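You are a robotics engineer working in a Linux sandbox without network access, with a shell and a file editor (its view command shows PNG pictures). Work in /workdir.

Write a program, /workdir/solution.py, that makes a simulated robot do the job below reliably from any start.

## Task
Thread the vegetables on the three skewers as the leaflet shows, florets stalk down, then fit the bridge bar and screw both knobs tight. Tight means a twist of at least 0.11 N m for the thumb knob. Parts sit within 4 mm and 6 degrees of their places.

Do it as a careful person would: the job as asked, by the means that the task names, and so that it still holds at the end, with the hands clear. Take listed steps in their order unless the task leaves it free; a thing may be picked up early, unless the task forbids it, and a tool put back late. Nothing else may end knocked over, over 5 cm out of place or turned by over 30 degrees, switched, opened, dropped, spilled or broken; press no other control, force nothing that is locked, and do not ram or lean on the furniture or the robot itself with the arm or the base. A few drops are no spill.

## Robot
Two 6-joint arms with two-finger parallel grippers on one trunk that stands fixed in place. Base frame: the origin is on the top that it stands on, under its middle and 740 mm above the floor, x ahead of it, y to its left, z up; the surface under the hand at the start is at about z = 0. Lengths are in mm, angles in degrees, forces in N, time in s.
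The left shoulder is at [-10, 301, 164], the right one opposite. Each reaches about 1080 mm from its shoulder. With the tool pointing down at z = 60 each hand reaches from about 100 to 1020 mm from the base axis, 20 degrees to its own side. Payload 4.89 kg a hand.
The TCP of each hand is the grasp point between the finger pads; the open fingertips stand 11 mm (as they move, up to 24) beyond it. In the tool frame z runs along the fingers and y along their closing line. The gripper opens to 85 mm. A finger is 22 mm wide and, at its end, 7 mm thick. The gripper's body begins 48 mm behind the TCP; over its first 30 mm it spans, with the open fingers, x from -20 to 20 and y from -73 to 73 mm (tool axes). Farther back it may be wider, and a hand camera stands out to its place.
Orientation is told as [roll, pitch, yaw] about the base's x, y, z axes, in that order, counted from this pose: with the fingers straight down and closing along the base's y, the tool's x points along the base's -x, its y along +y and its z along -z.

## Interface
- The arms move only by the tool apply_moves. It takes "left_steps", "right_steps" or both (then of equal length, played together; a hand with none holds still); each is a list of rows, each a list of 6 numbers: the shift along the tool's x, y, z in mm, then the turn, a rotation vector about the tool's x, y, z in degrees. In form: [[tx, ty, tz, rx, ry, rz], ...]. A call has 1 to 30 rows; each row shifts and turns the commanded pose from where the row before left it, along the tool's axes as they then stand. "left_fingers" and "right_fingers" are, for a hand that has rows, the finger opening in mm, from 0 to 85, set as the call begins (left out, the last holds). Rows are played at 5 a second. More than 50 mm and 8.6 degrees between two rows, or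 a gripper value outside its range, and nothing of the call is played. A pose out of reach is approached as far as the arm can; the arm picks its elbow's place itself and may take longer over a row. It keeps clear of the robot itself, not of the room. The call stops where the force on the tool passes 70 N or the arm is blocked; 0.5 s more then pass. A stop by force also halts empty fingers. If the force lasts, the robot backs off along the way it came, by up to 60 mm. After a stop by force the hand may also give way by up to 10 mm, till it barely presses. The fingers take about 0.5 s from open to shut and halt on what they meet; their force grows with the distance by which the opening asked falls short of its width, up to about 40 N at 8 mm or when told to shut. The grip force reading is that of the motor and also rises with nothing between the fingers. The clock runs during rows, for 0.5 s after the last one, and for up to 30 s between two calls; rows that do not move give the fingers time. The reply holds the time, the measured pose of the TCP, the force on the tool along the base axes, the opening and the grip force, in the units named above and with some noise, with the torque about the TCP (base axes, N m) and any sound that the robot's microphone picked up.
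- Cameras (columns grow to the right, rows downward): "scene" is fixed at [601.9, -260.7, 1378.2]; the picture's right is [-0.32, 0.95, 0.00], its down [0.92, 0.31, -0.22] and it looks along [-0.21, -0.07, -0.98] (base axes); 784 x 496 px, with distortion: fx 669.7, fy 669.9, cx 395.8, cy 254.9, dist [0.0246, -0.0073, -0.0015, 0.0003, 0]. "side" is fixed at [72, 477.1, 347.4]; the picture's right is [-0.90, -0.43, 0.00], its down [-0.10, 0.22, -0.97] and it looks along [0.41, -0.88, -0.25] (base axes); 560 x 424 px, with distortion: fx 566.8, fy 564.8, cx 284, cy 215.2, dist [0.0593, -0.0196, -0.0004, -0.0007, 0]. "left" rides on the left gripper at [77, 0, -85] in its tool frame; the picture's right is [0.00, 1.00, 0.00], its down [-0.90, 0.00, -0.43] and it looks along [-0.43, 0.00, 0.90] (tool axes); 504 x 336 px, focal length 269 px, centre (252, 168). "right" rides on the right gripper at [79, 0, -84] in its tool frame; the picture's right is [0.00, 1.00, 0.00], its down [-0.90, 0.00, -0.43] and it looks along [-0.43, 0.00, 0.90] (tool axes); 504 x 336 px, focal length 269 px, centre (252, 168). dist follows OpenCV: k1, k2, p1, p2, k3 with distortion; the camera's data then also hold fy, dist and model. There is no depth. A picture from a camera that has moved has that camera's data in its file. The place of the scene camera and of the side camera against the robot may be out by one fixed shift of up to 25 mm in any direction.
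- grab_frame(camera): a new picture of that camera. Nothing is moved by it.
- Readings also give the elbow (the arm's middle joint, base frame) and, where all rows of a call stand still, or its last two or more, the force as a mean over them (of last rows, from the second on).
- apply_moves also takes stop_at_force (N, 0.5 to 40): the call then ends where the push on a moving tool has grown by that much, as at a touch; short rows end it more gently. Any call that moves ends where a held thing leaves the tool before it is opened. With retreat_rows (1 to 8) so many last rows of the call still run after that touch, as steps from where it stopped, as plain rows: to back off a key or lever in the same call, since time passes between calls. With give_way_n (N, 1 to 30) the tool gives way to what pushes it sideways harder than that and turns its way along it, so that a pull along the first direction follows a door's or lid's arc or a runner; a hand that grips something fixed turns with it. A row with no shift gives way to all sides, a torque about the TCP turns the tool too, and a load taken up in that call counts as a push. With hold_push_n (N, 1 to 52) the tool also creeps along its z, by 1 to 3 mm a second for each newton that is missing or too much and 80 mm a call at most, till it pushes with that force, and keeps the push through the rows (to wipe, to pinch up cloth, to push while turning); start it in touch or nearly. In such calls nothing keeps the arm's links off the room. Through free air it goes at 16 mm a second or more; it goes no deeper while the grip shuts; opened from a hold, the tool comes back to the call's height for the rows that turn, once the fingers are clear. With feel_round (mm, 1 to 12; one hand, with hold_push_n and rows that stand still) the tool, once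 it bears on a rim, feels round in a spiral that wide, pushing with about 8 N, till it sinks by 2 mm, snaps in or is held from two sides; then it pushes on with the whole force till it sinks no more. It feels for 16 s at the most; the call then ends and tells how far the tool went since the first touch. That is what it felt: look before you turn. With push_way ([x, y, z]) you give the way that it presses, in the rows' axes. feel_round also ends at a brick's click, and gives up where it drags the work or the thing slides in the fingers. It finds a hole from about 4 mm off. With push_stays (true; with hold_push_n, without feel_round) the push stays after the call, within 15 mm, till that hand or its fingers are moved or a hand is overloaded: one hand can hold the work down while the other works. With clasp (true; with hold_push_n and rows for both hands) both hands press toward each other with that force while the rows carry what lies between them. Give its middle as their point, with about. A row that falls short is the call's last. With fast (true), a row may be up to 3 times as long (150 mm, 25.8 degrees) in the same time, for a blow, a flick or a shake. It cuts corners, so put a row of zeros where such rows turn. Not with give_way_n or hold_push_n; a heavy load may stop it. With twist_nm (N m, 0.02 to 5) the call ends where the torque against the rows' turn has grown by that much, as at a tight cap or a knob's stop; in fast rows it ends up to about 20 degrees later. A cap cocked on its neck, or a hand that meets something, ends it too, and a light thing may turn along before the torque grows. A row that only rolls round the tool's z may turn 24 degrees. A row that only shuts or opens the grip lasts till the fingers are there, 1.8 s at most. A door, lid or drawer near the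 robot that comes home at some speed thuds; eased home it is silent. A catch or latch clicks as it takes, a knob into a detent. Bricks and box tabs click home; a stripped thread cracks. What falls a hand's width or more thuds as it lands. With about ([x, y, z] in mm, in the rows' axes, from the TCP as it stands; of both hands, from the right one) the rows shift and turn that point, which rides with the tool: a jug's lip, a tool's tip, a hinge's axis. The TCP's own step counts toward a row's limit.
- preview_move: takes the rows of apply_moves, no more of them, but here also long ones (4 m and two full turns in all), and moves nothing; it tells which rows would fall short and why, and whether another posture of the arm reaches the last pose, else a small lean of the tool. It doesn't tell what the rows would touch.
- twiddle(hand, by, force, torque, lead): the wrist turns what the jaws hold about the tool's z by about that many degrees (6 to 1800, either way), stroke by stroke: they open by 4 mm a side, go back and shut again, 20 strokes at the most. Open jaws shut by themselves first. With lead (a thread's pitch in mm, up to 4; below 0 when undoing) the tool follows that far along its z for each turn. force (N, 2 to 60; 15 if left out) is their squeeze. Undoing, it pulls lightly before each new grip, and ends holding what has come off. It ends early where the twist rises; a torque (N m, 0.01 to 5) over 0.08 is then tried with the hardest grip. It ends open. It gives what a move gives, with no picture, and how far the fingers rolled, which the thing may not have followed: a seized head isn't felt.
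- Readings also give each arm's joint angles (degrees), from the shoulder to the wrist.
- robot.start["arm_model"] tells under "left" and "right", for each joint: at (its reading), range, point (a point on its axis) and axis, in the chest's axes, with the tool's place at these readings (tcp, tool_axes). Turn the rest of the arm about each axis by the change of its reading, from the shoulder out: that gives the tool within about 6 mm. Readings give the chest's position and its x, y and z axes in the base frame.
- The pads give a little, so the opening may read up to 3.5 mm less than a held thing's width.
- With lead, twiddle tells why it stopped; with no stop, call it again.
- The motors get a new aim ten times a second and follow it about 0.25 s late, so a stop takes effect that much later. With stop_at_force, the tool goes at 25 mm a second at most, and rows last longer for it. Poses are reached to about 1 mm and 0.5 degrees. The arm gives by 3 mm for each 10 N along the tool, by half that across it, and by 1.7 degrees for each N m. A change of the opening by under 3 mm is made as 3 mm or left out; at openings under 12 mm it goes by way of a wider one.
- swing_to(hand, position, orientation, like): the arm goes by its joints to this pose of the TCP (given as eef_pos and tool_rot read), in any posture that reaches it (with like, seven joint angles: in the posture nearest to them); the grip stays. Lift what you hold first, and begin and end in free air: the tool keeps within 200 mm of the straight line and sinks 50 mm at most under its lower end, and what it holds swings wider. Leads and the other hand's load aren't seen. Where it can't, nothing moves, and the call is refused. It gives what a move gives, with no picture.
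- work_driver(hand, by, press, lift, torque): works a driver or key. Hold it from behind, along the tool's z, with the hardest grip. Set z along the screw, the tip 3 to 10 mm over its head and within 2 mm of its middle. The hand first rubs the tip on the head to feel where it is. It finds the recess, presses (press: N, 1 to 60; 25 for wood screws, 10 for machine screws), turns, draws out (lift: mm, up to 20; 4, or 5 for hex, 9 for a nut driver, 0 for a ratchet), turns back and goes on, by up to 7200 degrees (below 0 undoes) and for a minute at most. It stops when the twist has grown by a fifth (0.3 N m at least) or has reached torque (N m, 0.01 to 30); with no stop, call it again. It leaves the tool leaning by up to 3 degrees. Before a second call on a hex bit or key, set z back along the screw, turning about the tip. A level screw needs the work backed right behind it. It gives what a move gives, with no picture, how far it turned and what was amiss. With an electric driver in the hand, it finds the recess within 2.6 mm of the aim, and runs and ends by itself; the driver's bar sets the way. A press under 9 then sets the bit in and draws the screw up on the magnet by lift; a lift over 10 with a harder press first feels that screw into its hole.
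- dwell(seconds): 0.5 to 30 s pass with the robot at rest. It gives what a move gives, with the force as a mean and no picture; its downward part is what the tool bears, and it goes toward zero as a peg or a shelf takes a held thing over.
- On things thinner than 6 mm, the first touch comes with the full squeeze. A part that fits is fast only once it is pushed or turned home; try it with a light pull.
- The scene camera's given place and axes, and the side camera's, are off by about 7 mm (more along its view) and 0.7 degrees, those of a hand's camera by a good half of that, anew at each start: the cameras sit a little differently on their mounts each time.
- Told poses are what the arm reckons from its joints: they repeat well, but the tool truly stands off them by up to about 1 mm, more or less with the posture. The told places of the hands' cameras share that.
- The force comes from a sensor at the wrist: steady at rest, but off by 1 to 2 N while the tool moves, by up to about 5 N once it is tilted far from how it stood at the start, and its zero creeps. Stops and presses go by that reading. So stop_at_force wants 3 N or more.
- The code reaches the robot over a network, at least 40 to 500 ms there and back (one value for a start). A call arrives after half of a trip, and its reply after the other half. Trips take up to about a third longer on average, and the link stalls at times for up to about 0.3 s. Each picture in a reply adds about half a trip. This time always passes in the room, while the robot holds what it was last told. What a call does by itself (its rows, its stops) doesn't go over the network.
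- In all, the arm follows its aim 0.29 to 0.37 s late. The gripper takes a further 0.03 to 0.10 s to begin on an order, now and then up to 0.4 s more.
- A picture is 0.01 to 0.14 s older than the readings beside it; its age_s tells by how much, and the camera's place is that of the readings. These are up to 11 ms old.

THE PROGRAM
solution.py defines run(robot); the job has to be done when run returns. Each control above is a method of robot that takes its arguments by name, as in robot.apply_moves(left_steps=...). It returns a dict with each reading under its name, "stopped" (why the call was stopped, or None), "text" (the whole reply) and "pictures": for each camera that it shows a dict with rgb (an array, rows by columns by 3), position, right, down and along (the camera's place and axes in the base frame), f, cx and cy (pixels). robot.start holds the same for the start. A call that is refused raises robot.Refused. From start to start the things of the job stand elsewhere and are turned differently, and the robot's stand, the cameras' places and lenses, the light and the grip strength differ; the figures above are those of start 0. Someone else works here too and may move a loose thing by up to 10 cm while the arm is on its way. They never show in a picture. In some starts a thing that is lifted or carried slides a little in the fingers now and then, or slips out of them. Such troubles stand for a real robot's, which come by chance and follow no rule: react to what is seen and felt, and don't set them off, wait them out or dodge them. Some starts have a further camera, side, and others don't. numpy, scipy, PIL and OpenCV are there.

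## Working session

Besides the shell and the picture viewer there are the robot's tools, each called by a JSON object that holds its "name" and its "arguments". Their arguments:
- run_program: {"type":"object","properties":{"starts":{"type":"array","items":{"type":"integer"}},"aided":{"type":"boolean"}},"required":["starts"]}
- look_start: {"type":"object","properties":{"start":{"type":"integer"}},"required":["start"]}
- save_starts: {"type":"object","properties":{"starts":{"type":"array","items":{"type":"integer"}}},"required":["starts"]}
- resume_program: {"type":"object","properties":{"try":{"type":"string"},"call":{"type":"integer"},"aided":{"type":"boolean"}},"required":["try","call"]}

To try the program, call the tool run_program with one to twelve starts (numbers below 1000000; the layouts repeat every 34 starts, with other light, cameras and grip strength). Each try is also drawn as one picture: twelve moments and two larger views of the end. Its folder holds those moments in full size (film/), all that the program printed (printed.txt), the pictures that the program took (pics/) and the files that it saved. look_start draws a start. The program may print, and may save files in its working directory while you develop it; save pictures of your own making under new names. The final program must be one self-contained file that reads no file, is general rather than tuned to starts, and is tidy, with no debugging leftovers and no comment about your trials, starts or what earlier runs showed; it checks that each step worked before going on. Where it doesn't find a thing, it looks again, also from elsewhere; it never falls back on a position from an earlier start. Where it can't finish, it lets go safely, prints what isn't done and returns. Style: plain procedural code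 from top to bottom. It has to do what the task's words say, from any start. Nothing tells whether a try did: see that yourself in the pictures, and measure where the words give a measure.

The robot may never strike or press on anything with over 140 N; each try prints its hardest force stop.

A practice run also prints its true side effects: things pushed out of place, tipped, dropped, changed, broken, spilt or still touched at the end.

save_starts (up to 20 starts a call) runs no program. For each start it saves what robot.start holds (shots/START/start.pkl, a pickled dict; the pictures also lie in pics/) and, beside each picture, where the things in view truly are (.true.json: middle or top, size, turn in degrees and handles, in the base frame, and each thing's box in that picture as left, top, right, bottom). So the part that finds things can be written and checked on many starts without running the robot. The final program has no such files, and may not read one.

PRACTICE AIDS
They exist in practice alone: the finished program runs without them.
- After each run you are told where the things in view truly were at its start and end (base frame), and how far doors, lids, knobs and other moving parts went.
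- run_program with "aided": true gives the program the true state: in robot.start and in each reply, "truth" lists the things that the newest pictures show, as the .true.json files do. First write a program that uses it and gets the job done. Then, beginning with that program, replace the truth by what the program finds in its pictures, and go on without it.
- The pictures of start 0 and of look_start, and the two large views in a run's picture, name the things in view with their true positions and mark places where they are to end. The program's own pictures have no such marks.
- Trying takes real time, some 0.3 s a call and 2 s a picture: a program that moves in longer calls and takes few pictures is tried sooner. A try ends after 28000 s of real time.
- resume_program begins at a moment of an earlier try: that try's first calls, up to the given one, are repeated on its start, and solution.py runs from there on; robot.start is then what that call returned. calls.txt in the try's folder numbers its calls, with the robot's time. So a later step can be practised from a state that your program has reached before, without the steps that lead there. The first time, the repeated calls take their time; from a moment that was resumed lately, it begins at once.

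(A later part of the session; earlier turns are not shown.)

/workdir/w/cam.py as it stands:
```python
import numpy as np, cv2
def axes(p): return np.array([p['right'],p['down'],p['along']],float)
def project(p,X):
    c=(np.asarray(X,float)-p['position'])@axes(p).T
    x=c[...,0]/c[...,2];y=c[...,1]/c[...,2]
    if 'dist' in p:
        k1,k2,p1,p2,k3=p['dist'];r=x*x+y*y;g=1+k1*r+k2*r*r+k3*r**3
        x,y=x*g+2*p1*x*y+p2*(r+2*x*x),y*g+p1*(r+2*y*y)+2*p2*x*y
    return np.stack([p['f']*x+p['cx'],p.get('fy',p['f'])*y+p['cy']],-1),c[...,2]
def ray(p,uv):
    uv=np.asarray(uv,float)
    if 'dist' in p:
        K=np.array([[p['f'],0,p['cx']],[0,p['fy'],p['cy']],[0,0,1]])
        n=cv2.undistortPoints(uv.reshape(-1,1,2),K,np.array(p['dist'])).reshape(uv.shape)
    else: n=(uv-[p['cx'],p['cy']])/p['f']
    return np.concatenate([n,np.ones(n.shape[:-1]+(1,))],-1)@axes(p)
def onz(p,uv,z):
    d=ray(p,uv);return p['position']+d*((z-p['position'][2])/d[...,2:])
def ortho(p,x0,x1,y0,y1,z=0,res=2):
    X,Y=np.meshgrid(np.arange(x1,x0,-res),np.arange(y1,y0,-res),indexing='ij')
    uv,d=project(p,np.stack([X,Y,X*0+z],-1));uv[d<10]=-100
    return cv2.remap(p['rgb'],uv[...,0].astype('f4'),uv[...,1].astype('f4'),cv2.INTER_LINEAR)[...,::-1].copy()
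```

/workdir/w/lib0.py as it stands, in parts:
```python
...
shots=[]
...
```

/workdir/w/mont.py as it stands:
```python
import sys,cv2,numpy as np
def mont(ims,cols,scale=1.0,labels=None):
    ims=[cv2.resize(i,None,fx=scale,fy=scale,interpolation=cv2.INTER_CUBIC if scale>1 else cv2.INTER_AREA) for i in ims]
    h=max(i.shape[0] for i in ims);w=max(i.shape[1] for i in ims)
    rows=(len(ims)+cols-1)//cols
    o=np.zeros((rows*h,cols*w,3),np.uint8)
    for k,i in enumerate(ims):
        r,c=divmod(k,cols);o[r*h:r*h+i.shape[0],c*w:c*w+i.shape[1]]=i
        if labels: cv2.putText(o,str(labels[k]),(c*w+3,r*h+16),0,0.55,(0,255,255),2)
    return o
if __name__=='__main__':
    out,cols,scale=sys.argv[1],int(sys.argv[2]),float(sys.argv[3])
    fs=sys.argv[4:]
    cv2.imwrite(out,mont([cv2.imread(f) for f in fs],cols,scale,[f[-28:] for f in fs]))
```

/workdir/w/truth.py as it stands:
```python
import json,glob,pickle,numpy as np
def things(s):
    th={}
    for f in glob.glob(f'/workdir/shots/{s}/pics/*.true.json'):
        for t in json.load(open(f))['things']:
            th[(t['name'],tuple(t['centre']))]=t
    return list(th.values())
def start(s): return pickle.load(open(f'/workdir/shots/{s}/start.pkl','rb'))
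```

View /workdir/w/a.png

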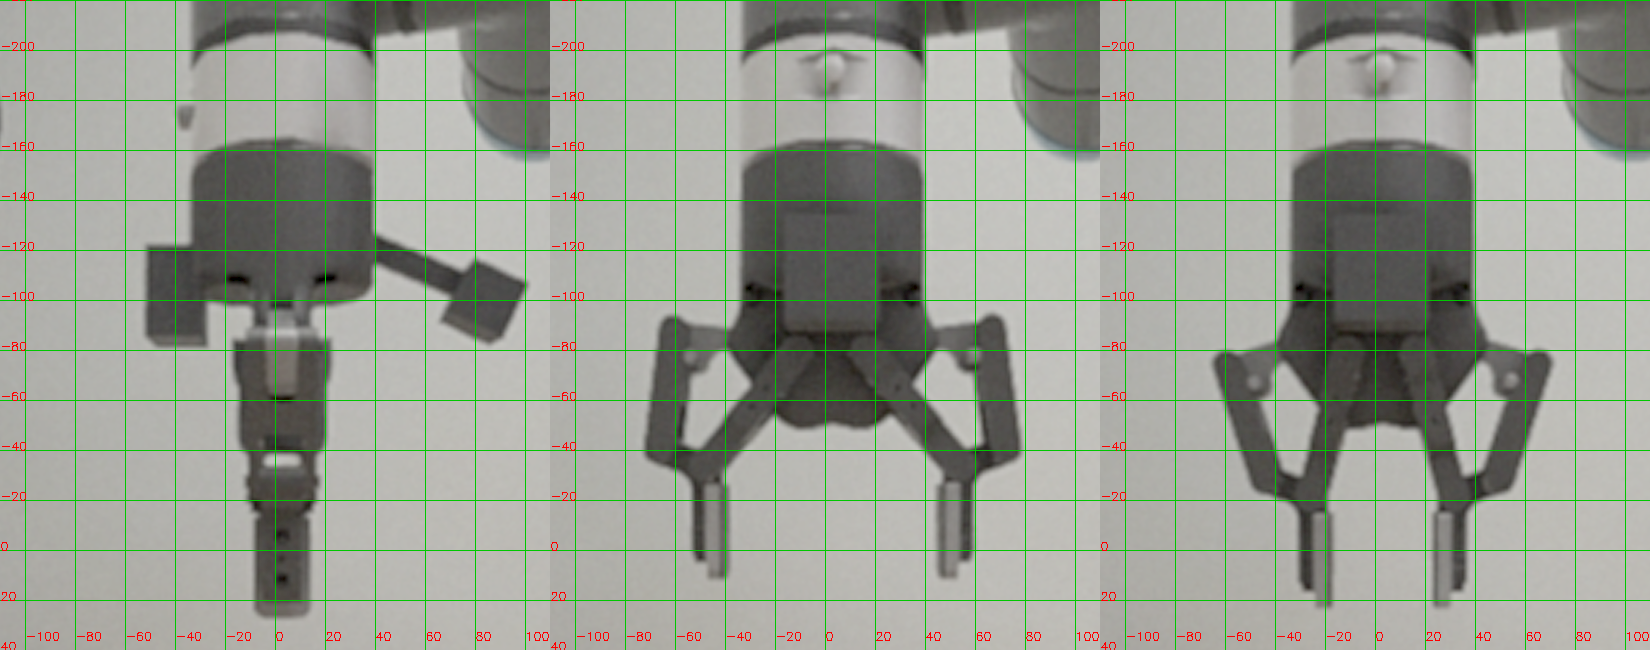

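View /workdir/w/b.png

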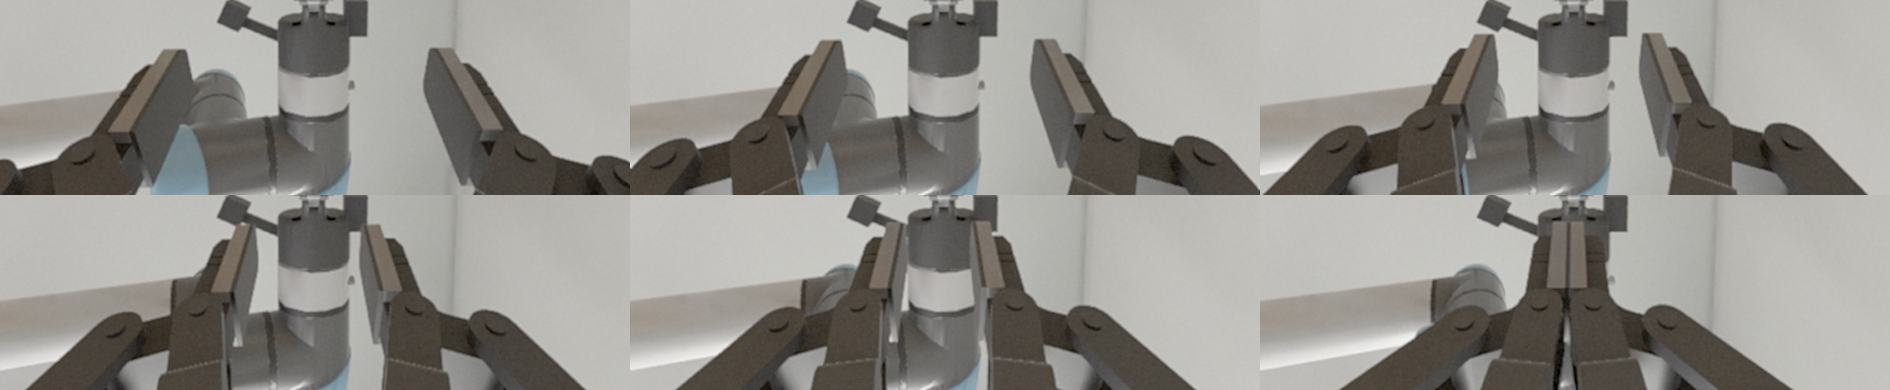

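```bash
mkdir -p /workdir/src; cd /workdir/src; cat > a_head.py <<'E'
"""Thread the vegetables on the three skewers, fit the bridge bar and screw both knobs tight.

Lengths are in mm, angles in degrees. A pose is a 4 x 4 matrix in the base frame. A part's own
frame lies in its middle, with z along its hole.
"""
import itertools

import cv2
import numpy as np
from scipy import ndimage, optimize
from scipy.sparse import csgraph
from scipy.spatial.transform import Rotation

UP = np.array([0.0, 0.0, 1.0])
TOOL_DOWN = np.diag([-1.0, 1.0, -1.0])

# The leaflet's steps 2 to 5, each from the reader's left to the right.
LAYERS = [("corn", "courgette", "pepper"),
          ("pepper", "floret", "courgette"),
          ("courgette", "corn", "floret"),
          ("floret", "pepper", "corn")]

HEIGHT = {"corn": 22.0, "courgette": 20.0, "pepper": 12.0, "floret": 32.0, "knob": 17.0, "bar": 10.0}
WIDTH = {"corn": 43.0, "courgette": 40.0, "pepper": 36.0, "floret": 41.0, "knob": 27.0, "bar": 22.0}
BAR_LENGTH = 164.0
SKEWER_PITCH = 66.0
SKEWER_TOP = 124.0
COLLAR_TOP = 16.0
BOARD_TOP = 8.0


# ---------------------------------------------------------------- poses

def unit(v):
    return v / np.maximum(np.linalg.norm(v, axis=-1, keepdims=True), 1e-9)


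def make_pose(place, axes=np.eye(3)):
    place, axes = np.asarray(place, float), np.asarray(axes, float)
    pose = np.zeros(np.broadcast_shapes(place.shape[:-1], axes.shape[:-2]) + (4, 4))
    pose[..., :3, :3], pose[..., :3, 3], pose[..., 3, 3] = axes, place, 1.0
    return pose


def turn(vector):
    return Rotation.from_rotvec(vector, degrees=True).as_matrix()


def turn_between(axes, other):
    return Rotation.from_matrix(axes.T @ other).as_rotvec(degrees=True)


def shifted(pose, by):
    return make_pose(pose[..., :3, 3] + by, pose[..., :3, :3])


def carry(pose, points):
    return points @ np.swapaxes(pose[..., :3, :3], -1, -2) + pose[..., None, :3, 3]


def tool_axes(roll, pitch, yaw):
    return Rotation.from_euler("xyz", [roll, pitch, yaw], degrees=True).as_matrix() @ TOOL_DOWN


def heading(pose):
    return np.degrees(np.arctan2(pose[1, 0], pose[0, 0]))


def tilt(pose):
    return np.degrees(np.arccos(np.clip(pose[..., 2, 2], -1, 1)))


E
cat > b_arm.py <<'E'
# ---------------------------------------------------------------- the arms and what they must keep clear of

SIDE = {"left": -1, "right": 1}
OTHER = {"left": "right", "right": "left"}
UPPER_ARM, FOREARM, WRIST_OFFSET, WRIST_LINK, TOOL_LENGTH = 425.0, 392.0, 134.0, 100.0, 242.0
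JOINT_LOW = np.array([-165.0, -90.0, 16.0, -60.0, 22.0, -171.0])
JOINT_HIGH = np.array([165.0, 108.0, 161.0, 265.0, 158.0, 171.0])
JOINT_SWEEP = np.array([10.0, 10.0, 8.0, 5.0, 4.0, 1.5])
PARKED = {"left": np.array([-15.0, -15.0, 95.0, 80.0, 90.0, 0.0]),
          "right": np.array([75.0, 0.0, 40.0, 40.0, 90.0, 0.0])}
PALM = -48.0
MAST = [((0, 0, 0), (0, 0, 90), 50), ((65, 0, 112), (-115, 0, 112), 40), ((5, 0, 115), (-250, 0, 1050), 30)]


def fingertip(opening):
    """How far the fingertips stand beyond the TCP."""
    return np.sqrt(57.5 ** 2 - (opening / 2 - 5.5) ** 2) - 33.0


def arm_links(cell, hand, joints):
    """The tool's poses, and the links as (end, end, radius), for rows of joint angles."""
    q, side = np.radians(np.atleast_2d(joints)), SIDE[hand]
    swing = side * q[:, 0]
    ahead = np.stack([np.cos(swing), np.sin(swing), 0 * swing], 1)
    across = side * np.cross(UP, ahead)
    pitch = q[:, 1] + q[:, 2] - q[:, 3]
    upper, fore, link = [np.sin(a)[:, None] * ahead + np.cos(a)[:, None] * UP
                         for a in (q[:, 1], q[:, 1] + q[:, 2], pitch + np.pi / 2)]
    shoulder = cell["shoulder"][hand] + 0 * ahead
    elbow = shoulder + UPPER_ARM * upper
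    wrist1 = elbow + FOREARM * fore
    wrist2 = wrist1 + WRIST_OFFSET * across
    wrist3 = wrist2 + WRIST_LINK * link
    bend = np.stack([pitch, -side * (q[:, 4] - np.pi / 2), -side * q[:, 5]], 1)
    axes = (Rotation.from_rotvec(swing[:, None] * UP) * Rotation.from_euler("YXZ", bend)).as_matrix() @ TOOL_DOWN
    along = axes[:, :, 2]
    links = [(shoulder - 130 * UP, shoulder + 30 * UP, 64), (shoulder, shoulder + 168 * across, 64),
             (shoulder + 138 * across, elbow + 138 * across, 54), (elbow + 168 * across, elbow + 10 * across, 64),
             (elbow + 7 * across, wrist1 + 7 * across, 43), (wrist1 - 28 * across, wrist2, 43),
             (wrist2 - 33 * link, wrist3, 43), (wrist3 - 33 * along, wrist3 + 125 * along, 42)]
    return make_pose(wrist3 + TOOL_LENGTH * along, axes), links


def solve_joints(cell, hand, poses):
    """Joint angles for these tool poses, and which of the poses are in reach."""
    poses, side = np.reshape(poses, (-1, 4, 4)), SIDE[hand]
    wrist = poses[:, :3, 3] - TOOL_LENGTH * poses[:, :3, 2] - cell["shoulder"][hand]
    out = np.sqrt(np.maximum(wrist[:, 0] ** 2 + wrist[:, 1] ** 2 - WRIST_OFFSET ** 2, 0))
    swing = np.arctan2(wrist[:, 1], wrist[:, 0]) - side * np.arctan2(WRIST_OFFSET, out)
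    m = Rotation.from_rotvec(-swing[:, None] * UP).as_matrix() @ poses[:, :3, :3] @ TOOL_DOWN
    pitch = np.arctan2(m[:, 0, 2], m[:, 2, 2])
    r, z = out - WRIST_LINK * np.cos(pitch), wrist[:, 2] + WRIST_LINK * np.sin(pitch)
    elbow = np.arccos(np.clip((r * r + z * z - UPPER_ARM ** 2 - FOREARM ** 2) / (2 * UPPER_ARM * FOREARM), -1, 1))
    lift = np.arctan2(r, z) - np.arctan2(FOREARM * np.sin(elbow), UPPER_ARM + FOREARM * np.cos(elbow))
    q = np.degrees(np.stack([side * swing, lift, elbow, lift + elbow - pitch,
                             np.pi / 2 + side * np.arcsin(np.clip(m[:, 1, 2], -1, 1)),
                             -side * np.arctan2(m[:, 1, 0], m[:, 1, 1])], 1))
    return q, (out > 70) & np.all((q >= JOINT_LOW) & (q <= JOINT_HIGH), axis=1)


def hand_balls(opening):
    """Balls (x, y, z, radius) in the tool frame that cover the gripper; the fingers' come first."""
    y, tip = opening / 2, fingertip(opening)
    balls = [(x, s * (y + 6), tip - back, 6.5) for s in (-1, 1) for x in (-5, 5) for back in (6.5, 17, 28)]
    for s in (-1, 1):
        balls += [(0, s * (y + 9), tip - 44, 15), (0, s * (y + 22), tip - 52, 14), (0, s * 55, -82, 17),
                  (0, s * (y + 77) / 2, (tip - 134) / 2, 15), (0, s * (y + 20) / 2, (tip - 128) / 2, 21),
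                  (0, s * 20, -76, 27), (-42, s * 9, -92, 18), (-42, s * 9, -112, 18)]
    return np.array(balls + [(81, 0, -99, 23), (52, 0, -114, 14)], float)


def load_balls(kind, grip):
    """Balls in the tool frame that cover a held part."""
    if kind == "bar":
        middles, radius = [(x, 0, 0) for x in np.linspace(-72, 72, 9)], 13.0
    else:
        radius = min(HEIGHT[kind], 20.0) / 2 + 1
        ring = WIDTH[kind] / 2 - radius + 2
        middles = [(ring * np.cos(a), ring * np.sin(a), z) for a in np.arange(8) * np.pi / 4
                   for z in {radius - 1 - HEIGHT[kind] / 2, HEIGHT[kind] / 2 - radius + 1}]
    return np.c_[carry(grip, np.array(middles, float)), np.full(len(middles), radius)]


def rod_distance(points, end, other_end):
    along = np.asarray(other_end, float) - end
    offset = points - end
    share = np.clip(np.sum(offset * along, -1) / np.maximum(np.sum(along * along, -1), 1e-9), 0, 1)
    return np.linalg.norm(offset - share[..., None] * along, axis=-1)


def skewer_foot(stand, index):
    return carry(stand, np.array([[(index - 1) * SKEWER_PITCH, 0.0, 0.0]]))[0]


def room_distance(cell, points):
    """Distance from the walls, from the standing leaflets and from the mast."""
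    x, y, z = np.moveaxis(points, -1, 0)
    gap = np.minimum(cell["far_wall"] - x, y - cell["side_wall"])
    for front, low, high in cell["leaflets"]:
        beside = np.maximum(np.maximum(low - y, y - high), 0)
        slope = np.maximum((front - x) * 0.89 + z * 0.45, np.maximum(z - 270, front - x))
        gap = np.minimum(gap, np.where(slope > 0, np.hypot(slope, beside), np.where(beside > 0, beside, slope)))
    for end, other_end, radius in MAST:
        gap = np.minimum(gap, rod_distance(points, np.array(end), other_end) - radius)
    return gap


def stand_distance(cell, points, spare=None):
    """Distance from the stand and from what is threaded on it, but for the skewer that is worked on."""
    if cell["stand"] is None:
        return np.full(points.shape[:-1], np.inf)
    x, y, z = np.moveaxis((points - cell["stand"][:3, 3]) @ cell["stand"][:3, :3], -1, 0)
    gap = np.hypot(np.hypot(np.maximum(abs(x) - 105, 0), np.maximum(abs(y) - 50, 0)), np.maximum(z - 14, 0))
    gap = np.where(gap > 0, gap, z - 14)
    for index, stack in enumerate(cell["stacks"]):
        if index != spare:
            off = np.hypot(x - (index - 1) * SKEWER_PITCH, y)
            top = COLLAR_TOP + sum(HEIGHT[kind] for kind in stack)
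            for radius, height in ((14.0, 132.0) if cell["bar_on"] else (3.5, SKEWER_TOP), (23.0 if stack else 12.0, top)):
                gap = np.minimum(gap, np.hypot(np.maximum(off - radius, 0), np.maximum(z - height, 0)))
    return gap


def clearance(cell, hand, joints, opening, load=None, spare=None, floor=0.0):
    """For each row of joint angles, the least room that is left beyond the usual margins."""
    pose, links = arm_links(cell, hand, joints)
    balls = hand_balls(opening) if load is None else np.vstack([hand_balls(opening), load])
    points, radii = [carry(pose, balls[:, :3])], [balls[:, 3]]
    for (end, other_end, radius), count in zip(links[:0:-1], (6, 5, 6, 10, 5, 10, 4)):
        points.append(end[:, None] + np.linspace(0, 1, count)[:, None] * (other_end - end)[:, None])
        radii.append(np.full(count, radius + 8.0))
    points, radii = np.concatenate(points, 1), np.concatenate(radii)
    gap = np.minimum(room_distance(cell, points) - 6, stand_distance(cell, points, spare) - 2)
    gap = np.minimum(gap, points[..., 2] - floor)
    other_pose, other_links = arm_links(cell, OTHER[hand], joints_of(cell, OTHER[hand]))
    hand_rod = (other_pose[:, :3, 3] - 30 * other_pose[:, :3, 2], other_pose[:, :3, 3] - 90 * other_pose[:, :3, 2], 95)
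    for end, other_end, radius in other_links + [hand_rod]:
        gap = np.minimum(gap, rod_distance(points, end[0], other_end[0]) - radius - 6)
    for count, own in ((len(balls) + 11, links[:3]), (len(balls), links[3:6])):
        for end, other_end, radius in own:
            near = rod_distance(points[:, :count], end[:, None], other_end[:, None]) - radius - 4
            gap[:, :count] = np.minimum(gap[:, :count], near)
    for shoulder in cell["shoulder"].values():
        off = np.linalg.norm(points[..., :2] - shoulder[:2], axis=-1)
        gap = np.minimum(gap, np.hypot(np.maximum(off - 80, 0), np.maximum(points[..., 2] - 30, 0)))
    return np.min(gap - radii, axis=1)


def joint_line(start, end, step=12.0):
    count = max(1, int(np.ceil(np.linalg.norm((end - start) * JOINT_SWEEP) / step)))
    return start + np.linspace(0, 1, count + 1)[:, None] * (end - start)


def find_path(cell, hand, goal, opening, load=None):
    """Postures that lead from where the arm is to the goal through free air, or None."""
    start = joints_of(cell, hand)
    ends = np.array([start, goal])
    end_room = clearance(cell, hand, ends, opening, load, floor=50.0)

    def free(a, b):
        line = joint_line(a, b)
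        away = np.linalg.norm((line[:, None] - ends) * JOINT_SWEEP, axis=2)
        wanted = np.minimum(12.0, np.min(end_room - 1.5 + 0.04 * away, axis=1))
        wrist = arm_links(cell, hand, line)[1][7][0] - cell["shoulder"][hand]
        if np.any(np.hypot(wrist[:, 0], wrist[:, 1]) < 1.1 * WRIST_OFFSET):
            return False
        return bool(np.all(clearance(cell, hand, line, opening, load, floor=50.0) >= wanted))

    if free(start, goal):
        return [start, goal]
    dice = np.random.default_rng(0)
    poses = arm_links(cell, hand, ends)[0]
    raised, reached = solve_joints(cell, hand, [shifted(poses, [-back, 0, up]) for up in (40, 90, 160) for back in (0, 60)])
    nodes = np.vstack([ends, raised[reached]])
    blocked = set()
    for spread in (0.3, 0.7, 1.2, 1.8):
        extra = start + dice.random((300, 6)) * (goal - start) + spread * dice.normal(size=(300, 6)) * [25, 25, 25, 25, 15, 30]
        extra[:, 3] = extra[:, 1] + extra[:, 2] - spread * dice.normal(size=300) * 20
        extra = extra[np.all((extra > JOINT_LOW) & (extra < JOINT_HIGH), axis=1)]
        nodes = np.vstack([nodes, extra[clearance(cell, hand, extra, opening, load, floor=50.0) > 15][:40]])
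        cost = np.linalg.norm((nodes[:, None] - nodes) * JOINT_SWEEP, axis=2) + 60
        checked = set()
        for _ in range(400):
            for a, b in blocked:
                cost[a, b] = cost[b, a] = 0
            before = csgraph.dijkstra(cost, indices=1, return_predecessors=True)[1]
            if before[0] < 0:
                break
            chain = [0]
            while chain[-1] != 1:
                chain.append(before[chain[-1]])
            for edge in zip(chain, chain[1:]):
                if edge not in checked and not free(nodes[edge[0]], nodes[edge[1]]):
                    blocked.add(edge)
                    break
                checked.add(edge)
            else:
                return list(nodes[chain])
    return None


def straight_line(start, end, step=45.0):
    spin = turn_between(start[:3, :3], end[:3, :3])
    shift = end[:3, 3] - start[:3, 3]
    count = max(1, int(np.ceil(max(np.linalg.norm(shift) / step, np.linalg.norm(spin) / 8.0))))
    share = np.arange(1, count + 1)[:, None] / count
    return make_pose(start[:3, 3] + share * shift, start[:3, :3] @ turn(share * spin))


# ---------------------------------------------------------------- moving

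STILL = [0.0] * 6


def joints_of(cell, hand):
    return np.delete(cell["reading"][hand + "_joint angles"], 2).astype(float)


def pose_of(cell, hand):
    return make_pose(cell["reading"][hand + "_eef_pos"], tool_axes(*cell["reading"][hand + "_tool_rot"]))


def opening_of(cell, hand):
    return cell["reading"][hand + "_gripper_width"]


def rows_along(start, poses):
    steps = np.linalg.inv(np.concatenate([[start], poses[:-1]])) @ poses
    return np.c_[steps[:, :3, 3], Rotation.from_matrix(steps[:, :3, :3]).as_rotvec(degrees=True)].tolist()


def play(cell, hand, rows, fingers=None, **options):
    """Plays the rows. Returns why they were stopped, or None."""
    if fingers is not None:
        options[hand + "_fingers"] = float(np.clip(fingers, 0, 85))
    for first in range(0, len(rows), 30):
        cell["reading"] = cell["robot"].apply_moves(**{hand + "_steps": rows[first:first + 30]}, **options)
        if cell["reading"]["stopped"]:
            break
    return cell["reading"]["stopped"]


def set_fingers(cell, hand, opening):
    play(cell, hand, [STILL] * 3, opening)


def move_straight(cell, hand, pose, step=45.0, **options):
    start = pose_of(cell, hand)
    return play(cell, hand, rows_along(start, straight_line(start, pose, step)) + [STILL] * 2, **options)


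def path_poses(cell, hand, path):
    """The tool's poses along a chain of postures, each a row's length from the last."""
    fine = arm_links(cell, hand, np.vstack([joint_line(a, b, 3.0)[1:] for a, b in zip(path, path[1:])]))[0]
    steps = np.array(rows_along(fine[0], fine))
    length = np.cumsum(np.maximum(np.linalg.norm(steps[:, :3], axis=1) / 42, np.linalg.norm(steps[:, 3:], axis=1) / 7.2))
    marks = np.linspace(0, length[-1], int(np.ceil(length[-1])) + 1)[1:] if length[-1] > 0 else length[-1:]
    return fine[np.minimum(np.searchsorted(length, marks), len(fine) - 1)]


def robot_agrees(cell, hand, poses):
    """Asks the robot whether it can go through these poses without meeting itself."""
    keep = np.unique(np.linspace(0, len(poses) - 1, min(len(poses), 30)).round().astype(int))
    try:
        reply = cell["robot"].preview_move(**{hand + "_steps": rows_along(pose_of(cell, hand), poses[keep])})
    except cell["robot"].Refused:
        return True
    return "fall short" not in reply["text"]


def travel(cell, hand, goal, fingers=None, load=None, onward=None):
    """Takes the tool through free air to a pose. Returns whether it got there."""
    joints, reached = solve_joints(cell, hand, goal)
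    path = find_path(cell, hand, joints[0], max(opening_of(cell, hand), fingers or 0), load) if reached[0] else None
    if path is None:
        return False
    poses = path_poses(cell, hand, path)
    if not robot_agrees(cell, hand, poses if onward is None else np.concatenate([poses, onward])):
        return False
    poses = np.concatenate([straight_line(pose_of(cell, hand), poses[0]), poses[1:]])
    stopped = play(cell, hand, rows_along(pose_of(cell, hand), poses) + [STILL] * 2, fingers)
    return not stopped and np.linalg.norm(pose_of(cell, hand)[:3, 3] - goal[:3, 3]) < 8


def park(cell, hand):
    if np.abs(joints_of(cell, hand) - PARKED[hand]).max() < 4:
        return True
    return travel(cell, hand, arm_links(cell, hand, PARKED[hand])[0][0])


E
cat > ../w/t_plan.py <<'E'
import sys,time
sys.path.insert(0,'/workdir/w')
from truth import *
exec(open('/workdir/src/a_head.py').read()+open('/workdir/src/b_arm.py').read())
def mkcell(s):
    st=start(s);T=things(s)
    S=[t for t in T if t['name']=='roasting stand'][0]
    nom=min((-140,-240,-440,-540),key=lambda n:abs(n-S['centre'][1]))
    cell=dict(reading=st,shoulder={'left':np.array([60.,420,164]),'right':np.array([60.,-420,164])},far_wall=740,side_wall=nom-400,leaflets=[(520,nom-215,nom+215),(570,nom+530,nom+960)],stacks=[[],[],[]],bar_on=False,
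      stand=make_pose(S['centre'][:2]+[0],turn([0,0,S['yaw']%180-180])))
    return cell,T
def setq(cell,h,q):
    cell['reading']=dict(cell['reading']);cell['reading'][h+'_joint angles']=list(np.insert(q,2,0))
KIND={'corn':'corn','pepp':'pepper','cour':'courgette','core':'floret','thum':'knob','brid':'bar'}
if __name__=='__main__':
  for s in range(34):
    cell,T=mkcell(s)
    t0=time.time()
    c0=[clearance(cell,h,joints_of(cell,h),85).round() for h in SIDE]
    n=[]
    for h in ('left','right'):
        p=find_path(cell,h,PARKED[h],85);n.append(p and len(p));setq(cell,h,PARKED[h])
    out=[]
    for t in T:
        k=KIND.get(t['name'][:4])
        if not k: continue
        best={}
        for h in SIDE:
            for th in range(0,61,10):
                ph=np.arange(0,360,15) if k not in('pepper','bar') else t['yaw']+np.arange(0,360,90 if k=='pepper' else 180)
                R=np.array([tool_axes(0,a,y) for y in ph for a in {th,-th}])
                c=np.array(t['centre'],float)
                tipz=c[2]-min(c[2]-t['foot_top_z'][0]-2,9)+11*np.sin(np.radians(th))*0.9
                d=22-(c[2]-tipz)/np.cos(np.radians(th))
                P=make_pose(c-R[:,:,2]*d,R)
                ok=np.ones(len(P),bool)
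                for up in (0,30,70):
                    q,r=solve_joints(cell,h,shifted(P,[0,0,up]));ok&=r&(clearance(cell,h,q,WIDTH[k]+16,floor=-20)>0)
                if ok.any(): best[h]=(th,int(ok.sum()));break
        if min([v[0] for v in best.values()]+[99])>0 or ('left' not in best and cell['side_wall']>-700): out.append((k,t['centre'][:2],best))
    print(s,c0,n,'%.1f'%(time.time()-t0),out)
E
python3 ../w/t_plan.py | sed 's/array//g; s/\.0//g'
```

```text
0 [([62.]), ([50.])] [2, 2] 0.7 [('pepper', [163, -565], {'right': (20, 1)}), ('courgette', [185, -373], {'left': (10, 10), 'right': (20, 2)}), ('courgette', [186, -502], {'left': (30, 6), 'right': (20, 7)}), ('pepper', [154, -639], {'right': (10, 4)})]
1 [([62.]), ([1.])] [2, 4] 0.8 [('floret', [439, -434], {'left': (10, 11), 'right': (30, 12)}), ('pepper', [256, -427], {'left': (10, 4), 'right': (50, 2)}), ('floret', [566, -439], {'left': (40, 2)}), ('knob', [158, 13], {'left': (10, 10), 'right': (10, 9)}), ('knob', [205, -415], {'left': (10, 6), 'right': (30, 4)})]
2 [([62.]), ([-23.])] [2, 2] 0.4 [('floret', [532, -428], {'left': (20, 2), 'right': (50, 2)}), ('pepper', [464, -480], {'left': (30, 2)})]
3 [([62.]), ([-1.])] [2, 3] 0.5 [('courgette', [103, 1], {'left': (40, 1), 'right': (40, 1)}), ('floret', [249, -436], {'left': (10, 14), 'right': (30, 4)}), ('floret', [400, -482], {'left': (20, 8), 'right': (40, 6)})]
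4 [([62.]), ([1.])] [2, 3] 0.5 [('pepper', [549, -393], {}), ('courgette', [109, 62], {'left': (20, 10), 'right': (20, 6)}), ('pepper', [191, -436], {'left': (20, 2)}), ('knob', [146, -32], {'left': (10, 7), 'right': (10, 8)})]
5 [([62.]), ([31.])] [2, 2] 0.5 [('pepper', [377, -545], {'left': (40, 2), 'right': (10, 4)}), ('courgette', [132, 10], {'left': (20, 4), 'right': (20, 4)}), ('floret', [164, -380], {'left': (10, 1), 'right': (30, 5)}), ('knob', [120, -53], {'left': (20, 7), 'right': (20, 9)})]
6 [([62.]), ([-26.])] [2, 2] 0.5 [('pepper', [462, -491], {'left': (30, 1), 'right': (50, 2)}), ('courgette', [623, 116], {'left': (20, 5), 'right': (30, 2)}), ('floret', [261, -470], {'left': (10, 3), 'right': (40, 2)}), ('knob', [360, -481], {'left': (20, 9), 'right': (40, 6)})]
7 [([62.]), ([40.])] [2, 2] 0.4 [('floret', [467, -495], {'left': (30, 9), 'right': (10, 20)}), ('pepper', [148, -545], {'right': (30, 2)}), ('floret', [401, -582], {'right': (20, 7)})]
8 [([62.]), ([3.])] [2, 3] 0.5 [('courgette', [196, 238], {'left': (10, 19), 'right': (20, 5)}), ('floret', [537, -461], {'left': (30, 4), 'right': (40, 4)})]
9 [([62.]), ([-0.])] [2, 3] 0.5 [('floret', [529, -475], {'left': (30, 3), 'right': (40, 4)}), ('floret', [192, -388], {'left': (10, 10), 'right': (20, 3)}), ('pepper', [339, -482], {'left': (20, 1), 'right': (40, 2)})]
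10 [([62.]), ([62.])] [2, 2] 0.7 [('floret', [186, -495], {'left': (30, 6), 'right': (20, 6)}), ('corn', [257, -451], {'left': (10, 12), 'right': (10, 9)}), ('pepper', [655, -773], {}), ('pepper', [291, -882], {'right': (10, 1)}), ('knob', [202, -608], {'left': (50, 2), 'right': (10, 21)})]
11 [([62.]), ([-1.])] [2, 3] 0.6 [('floret', [412, -406], {'left': (10, 23), 'right': (20, 12)}), ('corn', [103, -53], {'left': (30, 5), 'right': (30, 2)}), ('floret', [565, -441], {'left': (30, 2)}), ('bar', [494, -129], {})]
12 [([62.]), ([-1.])] [2, 3] 0.5 [('corn', [124, -23], {'left': (30, 5), 'right': (30, 5)}), ('floret', [547, -452], {'left': (30, 3), 'right': (30, 2)}), ('pepper', [284, -465], {'left': (10, 1)})]
13 [([62.]), ([62.])] [2, 2] 0.7 [('pepper', [147, -608], {'right': (10, 1)}), ('knob', [231, -488], {'left': (20, 6), 'right': (20, 13)})]
14 [([62.]), ([58.])] [2, 2] 0.5 [('pepper', [151, -506], {'left': (40, 2), 'right': (50, 2)}), ('courgette', [135, 40], {'left': (20, 13), 'right': (20, 11)}), ('pepper', [365, -599], {'right': (20, 1)}), ('floret', [547, -531], {'right': (20, 2)})]
15 [([57.]), ([-24.])] [2, 2] 0.4 [('pepper', [161, -344], {'left': (10, 2), 'right': (30, 1)}), ('floret', [605, -474], {})]
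16 [([62.]), ([-0.])] [2, 4] 0.8 [('floret', [561, -493], {'left': (40, 1), 'right': (40, 1)}), ('floret', [327, -486], {'left': (10, 3), 'right': (40, 4)}), ('corn', [629, 103], {'left': (20, 1)}), ('knob', [215, -439], {'left': (20, 14), 'right': (30, 2)})]
17 [([62.]), ([8.])] [2, 3] 0.5 [('floret', [596, -373], {}), ('floret', [406, -492], {'left': (20, 4), 'right': (40, 6)})]
18 [([62.]), ([32.])] [2, 2] 0.4 [('pepper', [177, -521], {'right': (20, 2)}), ('floret', [502, -553], {'right': (20, 10)}), ('pepper', [370, -582], {'right': (10, 1)}), ('pepper', [194, -418], {'left': (20, 2), 'right': (30, 2)})]
19 [([62.]), ([-24.])] [2, 2] 0.4 [('pepper', [199, -363], {'left': (10, 4), 'right': (30, 2)}), ('floret', [309, -459], {'left': (10, 10), 'right': (30, 2)}), ('floret', [477, -413], {'left': (10, 11), 'right': (20, 6)}), ('floret', [403, -492], {'left': (20, 4), 'right': (40, 6)})]
20 [([62.]), ([62.])] [2, 2] 0.7 [('pepper', [189, -557], {'right': (20, 3)}), ('corn', [209, -374], {'left': (10, 21), 'right': (20, 8)}), ('knob', [210, -493], {'left': (30, 8), 'right': (20, 9)})]
21 [([62.]), ([-31.])] [2, 2] 0.5 [('courgette', [598, 111], {'left': (20, 5), 'right': (20, 1)}), ('pepper', [560, -491], {'right': (40, 1)}), ('pepper', [468, -485], {'left': (30, 2)}), ('floret', [200, -440], {'left': (20, 12), 'right': (30, 2)})]
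22 [([62.]), ([5.])] [2, 4] 0.8 [('pepper', [373, -478], {'left': (20, 1), 'right': (40, 2)}), ('pepper', [197, -357], {'left': (10, 4), 'right': (20, 2)}), ('floret', [546, -387], {}), ('corn', [153, 14], {'left': (10, 10), 'right': (10, 9)}), ('bar', [452, -110], {})]
23 [([62.]), ([6.])] [2, 3] 0.4 [('floret', [222, -432], {'left': (10, 8), 'right': (30, 2)}), ('bar', [443, -193], {'left': (60, 1), 'right': (60, 1)})]
24 [([62.]), ([-11.])] [2, 2] 0.4 [('pepper', [181, -373], {'left': (10, 1), 'right': (20, 1)}), ('pepper', [408, -473], {'left': (20, 2), 'right': (40, 2)}), ('floret', [508, -411], {'left': (10, 1), 'right': (20, 6)}), ('bar', [492, -144], {}), ('knob', [100, -54], {'left': (30, 7), 'right': (30, 2)})]
25 [([62.]), ([4.])] [2, 3] 0.6 [('corn', [144, 25], {'left': (20, 13), 'right': (20, 12)}), ('pepper', [290, -488], {'left': (40, 2)}), ('pepper', [557, -432], {}), ('knob', [555, -487], {'left': (40, 3), 'right': (40, 1)})]
26 [([62.]), ([-21.])] [2, 2] 0.4 [('floret', [193, -384], {'left': (10, 10), 'right': (20, 3)})]
27 [([62.]), ([6.])] [2, 3] 0.5 [('pepper', [197, -367], {'left': (10, 4), 'right': (20, 1)}), ('pepper', [535, -411], {'right': (50, 2)}), ('floret', [278, -497], {'left': (20, 3), 'right': (50, 4)}), ('bar', [486, -139], {'left': (20, 2), 'right': (20, 2)})]
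28 [([62.]), ([5.])] [2, 3] 0.6 [('pepper', [420, -487], {'left': (30, 4), 'right': (50, 2)}), ('floret', [418, -406], {'left': (10, 23), 'right': (20, 10)}), ('floret', [581, -443], {'left': (40, 2)})]
29 [([62.]), ([-6.])] [2, 3] 0.6 [('courgette', [100, -75], {'left': (20, 7), 'right': (30, 4)}), ('floret', [209, -462], {'left': (20, 8), 'right': (40, 2)}), ('floret', [423, -469], {'left': (20, 11), 'right': (40, 10)})]
30 [([62.]), ([-23.])] [2, 2] 0.4 [('pepper', [550, -582], {'right': (30, 2)}), ('pepper', [603, -509], {}), ('floret', [142, -500], {'right': (30, 4)})]
31 [([62.]), ([0.])] [2, 4] 0.7 [('floret', [567, -420], {'left': (50, 2)}), ('floret', [428, -486], {'left': (20, 4), 'right': (40, 8)})]
32 [([62.]), ([-22.])] [2, 2] 0.4 [('pepper', [246, -475], {'left': (20, 2)}), ('pepper', [471, -388], {'left': (10, 2), 'right': (20, 2)}), ('knob', [142, -22], {'left': (20, 12), 'right': (20, 11)})]
33 [([62.]), ([-30.])] [2, 2] 0.5 [('pepper', [261, -470], {'left': (20, 2)}), ('floret', [562, -407], {}), ('knob', [361, -498], {'left': (20, 5), 'right': (40, 4)})]
```

```bash
cd /workdir; ls src w runs; cd w; python3 - <<'E'
from cam import *
from truth import *
from mont import mont
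ims=[];lab=[]
for s in (4,10,11,15,17,22,24,25,30,33,21,27):
    st=start(s);o=None
    a=[ortho(st['pictures'][h],380,800,-960 if s==10 else -660,-60 if s==10 else 240,0,1.9) for h in('left','right')]
    y0=-60 if s==10 else 240
    o=np.where(a[1].sum(2,keepdims=True)>150,a[1],a[0]).astype('u1')
    for x in (500,550,600,750): cv2.line(o,(0,int((800-x)/1.9)),(2000,int((800-x)/1.9)),(0,255,0),1)
    for y in range(-900,500,100): cv2.line(o,(int((y0-y)/1.9),0),(int((y0-y)/1.9),2000),(0,255,0),1); cv2.putText(o,str(y//100),(int((y0-y)/1.9),215),0,0.4,(0,255,255))
    ims.append(o);lab.append(s)
cv2.imwrite('a.png',mont(ims,4,1,lab))
E
```

```text
runs:
003_start12
004_start12
005_start0

src:
a_head.py
b_arm.py

w:
a.png
b.png
c.png
cam.py
d.png
kin0.py
lib0.py
mont.py
stat.py
t_plan.py
truth.py
```

View /workdir/w/a.png

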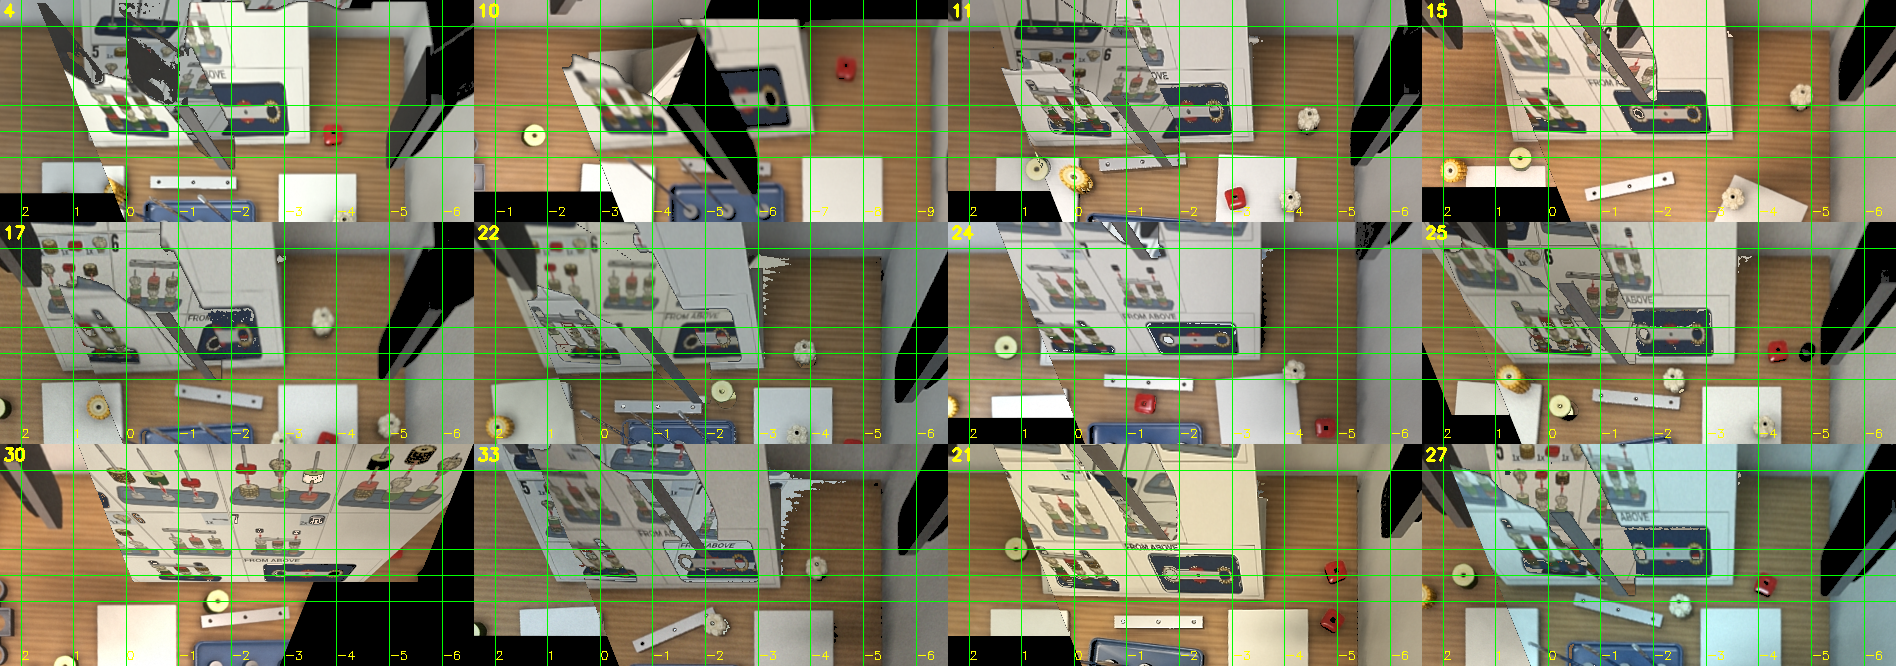

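```bash
cd /workdir/w; python3 - <<'E'
from cam import *
from truth import *
import pickle
def split(rgb):
    f=cv2.blur(rgb.astype('f4'),(5,5))[::3,::3].reshape(-1,3)
    f=f[(f.max(1)>60)&(f.max(1)<245)]
    L=np.log(f+1);w=L[:,0]-L[:,2]
    a,b=np.percentile(w,[10,90])
    for _ in range(10):
        m=w>(a+b)/2;a,b=np.median(w[~m]),np.median(w[m])
    g=lambda m:(np.median(L[m,0]-L[m,1]),np.median(L[m,2]-L[m,1]))
    return np.array(g(~m)),np.array(g(m)),np.median(f[m,1]),m.mean()
o=[]
for s in range(34):
    for h in('left','right'):
        n,w,b,sh=split(start(s)['pictures'][h]['rgb']);o.append([*n,*w,*(w-n),b,sh])
o=np.array(o);np.set_printoptions(precision=2,suppress=True,linewidth=150)
print('neutral rg,bg | wood rg,bg | diff | wood G | share');print(np.percentile(o,[0,5,25,50,75,95,100],axis=0))
for r in ('003_start12','004_start12'):
    for p in pickle.load(open(f'../runs/{r}/shots.pkl','rb'))[:9]:
        n,w,b,sh=split(p['rgb']);print(p['tag'],n,w,round(b),round(sh,2),round(p['rgb'].mean()))
E
```

```text
neutral rg,bg | wood rg,bg | diff | wood G | share
[[ -0.19  -0.16   0.03  -0.47   0.2   -0.32  78.72   0.08]
 [ -0.03  -0.13   0.18  -0.43   0.21  -0.31  85.79   0.24]
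 [  0.01  -0.08   0.23  -0.37   0.22  -0.3   96.04   0.35]
 [  0.03  -0.06   0.25  -0.35   0.22  -0.28 108.22   0.39]
 [  0.04  -0.04   0.27  -0.32   0.23  -0.27 117.9    0.44]
 [  0.1    0.     0.32  -0.27   0.24  -0.26 131.43   0.53]
 [  0.14   0.02   0.37  -0.24   0.25  -0.26 147.     0.57]]
leaf [ 0.06 -0.07] [ 0.3 -0.4] 99 0.21 127
leaf [ 0.06 -0.07] [ 0.3 -0.4] 100 0.14 123
leaf [ 0.06 -0.07] [ 0.3 -0.4] 78 0.1 124
leaf [ 0.06 -0.07] [ 0.3 -0.4] 102 0.29 129
leaf [ 0.06 -0.07] [ 0.3  -0.41] 83 0.27 110
stand [ 0.04 -0.06] [ 0.29 -0.38] 97 0.4 121
stand [ 0.04 -0.06] [ 0.28 -0.34] 92 0.44 108
stand [-0.2   0.26] [ 0.06 -0.07] 123 0.81 111
stand [ 0.05 -0.06] [ 0.3  -0.38] 84 0.19 109
courg [ 0.03 -0.06] [ 0.28 -0.34] 95 0.72 109
courg [ 0.03 -0.05] [ 0.28 -0.34] 96 0.86 98
courg held [ 0.04 -0.06] [ 0.28 -0.35] 112 0.61 126
courg over [ 0.04 -0.06] [ 0.28 -0.34] 98 0.44 109
courg in [ 0.04 -0.05] [ 0.28 -0.34] 95 0.48 99
courg let go [-0.08  0.16] [ 0.26 -0.32] 106 0.58 101
courg after [ 0.04 -0.06] [ 0.28 -0.35] 96 0.42 115
corn [ 0.04 -0.06] [ 0.29 -0.38] 98 0.41 117
corn [ 0.04 -0.06] [ 0.29 -0.37] 98 0.28 126
```

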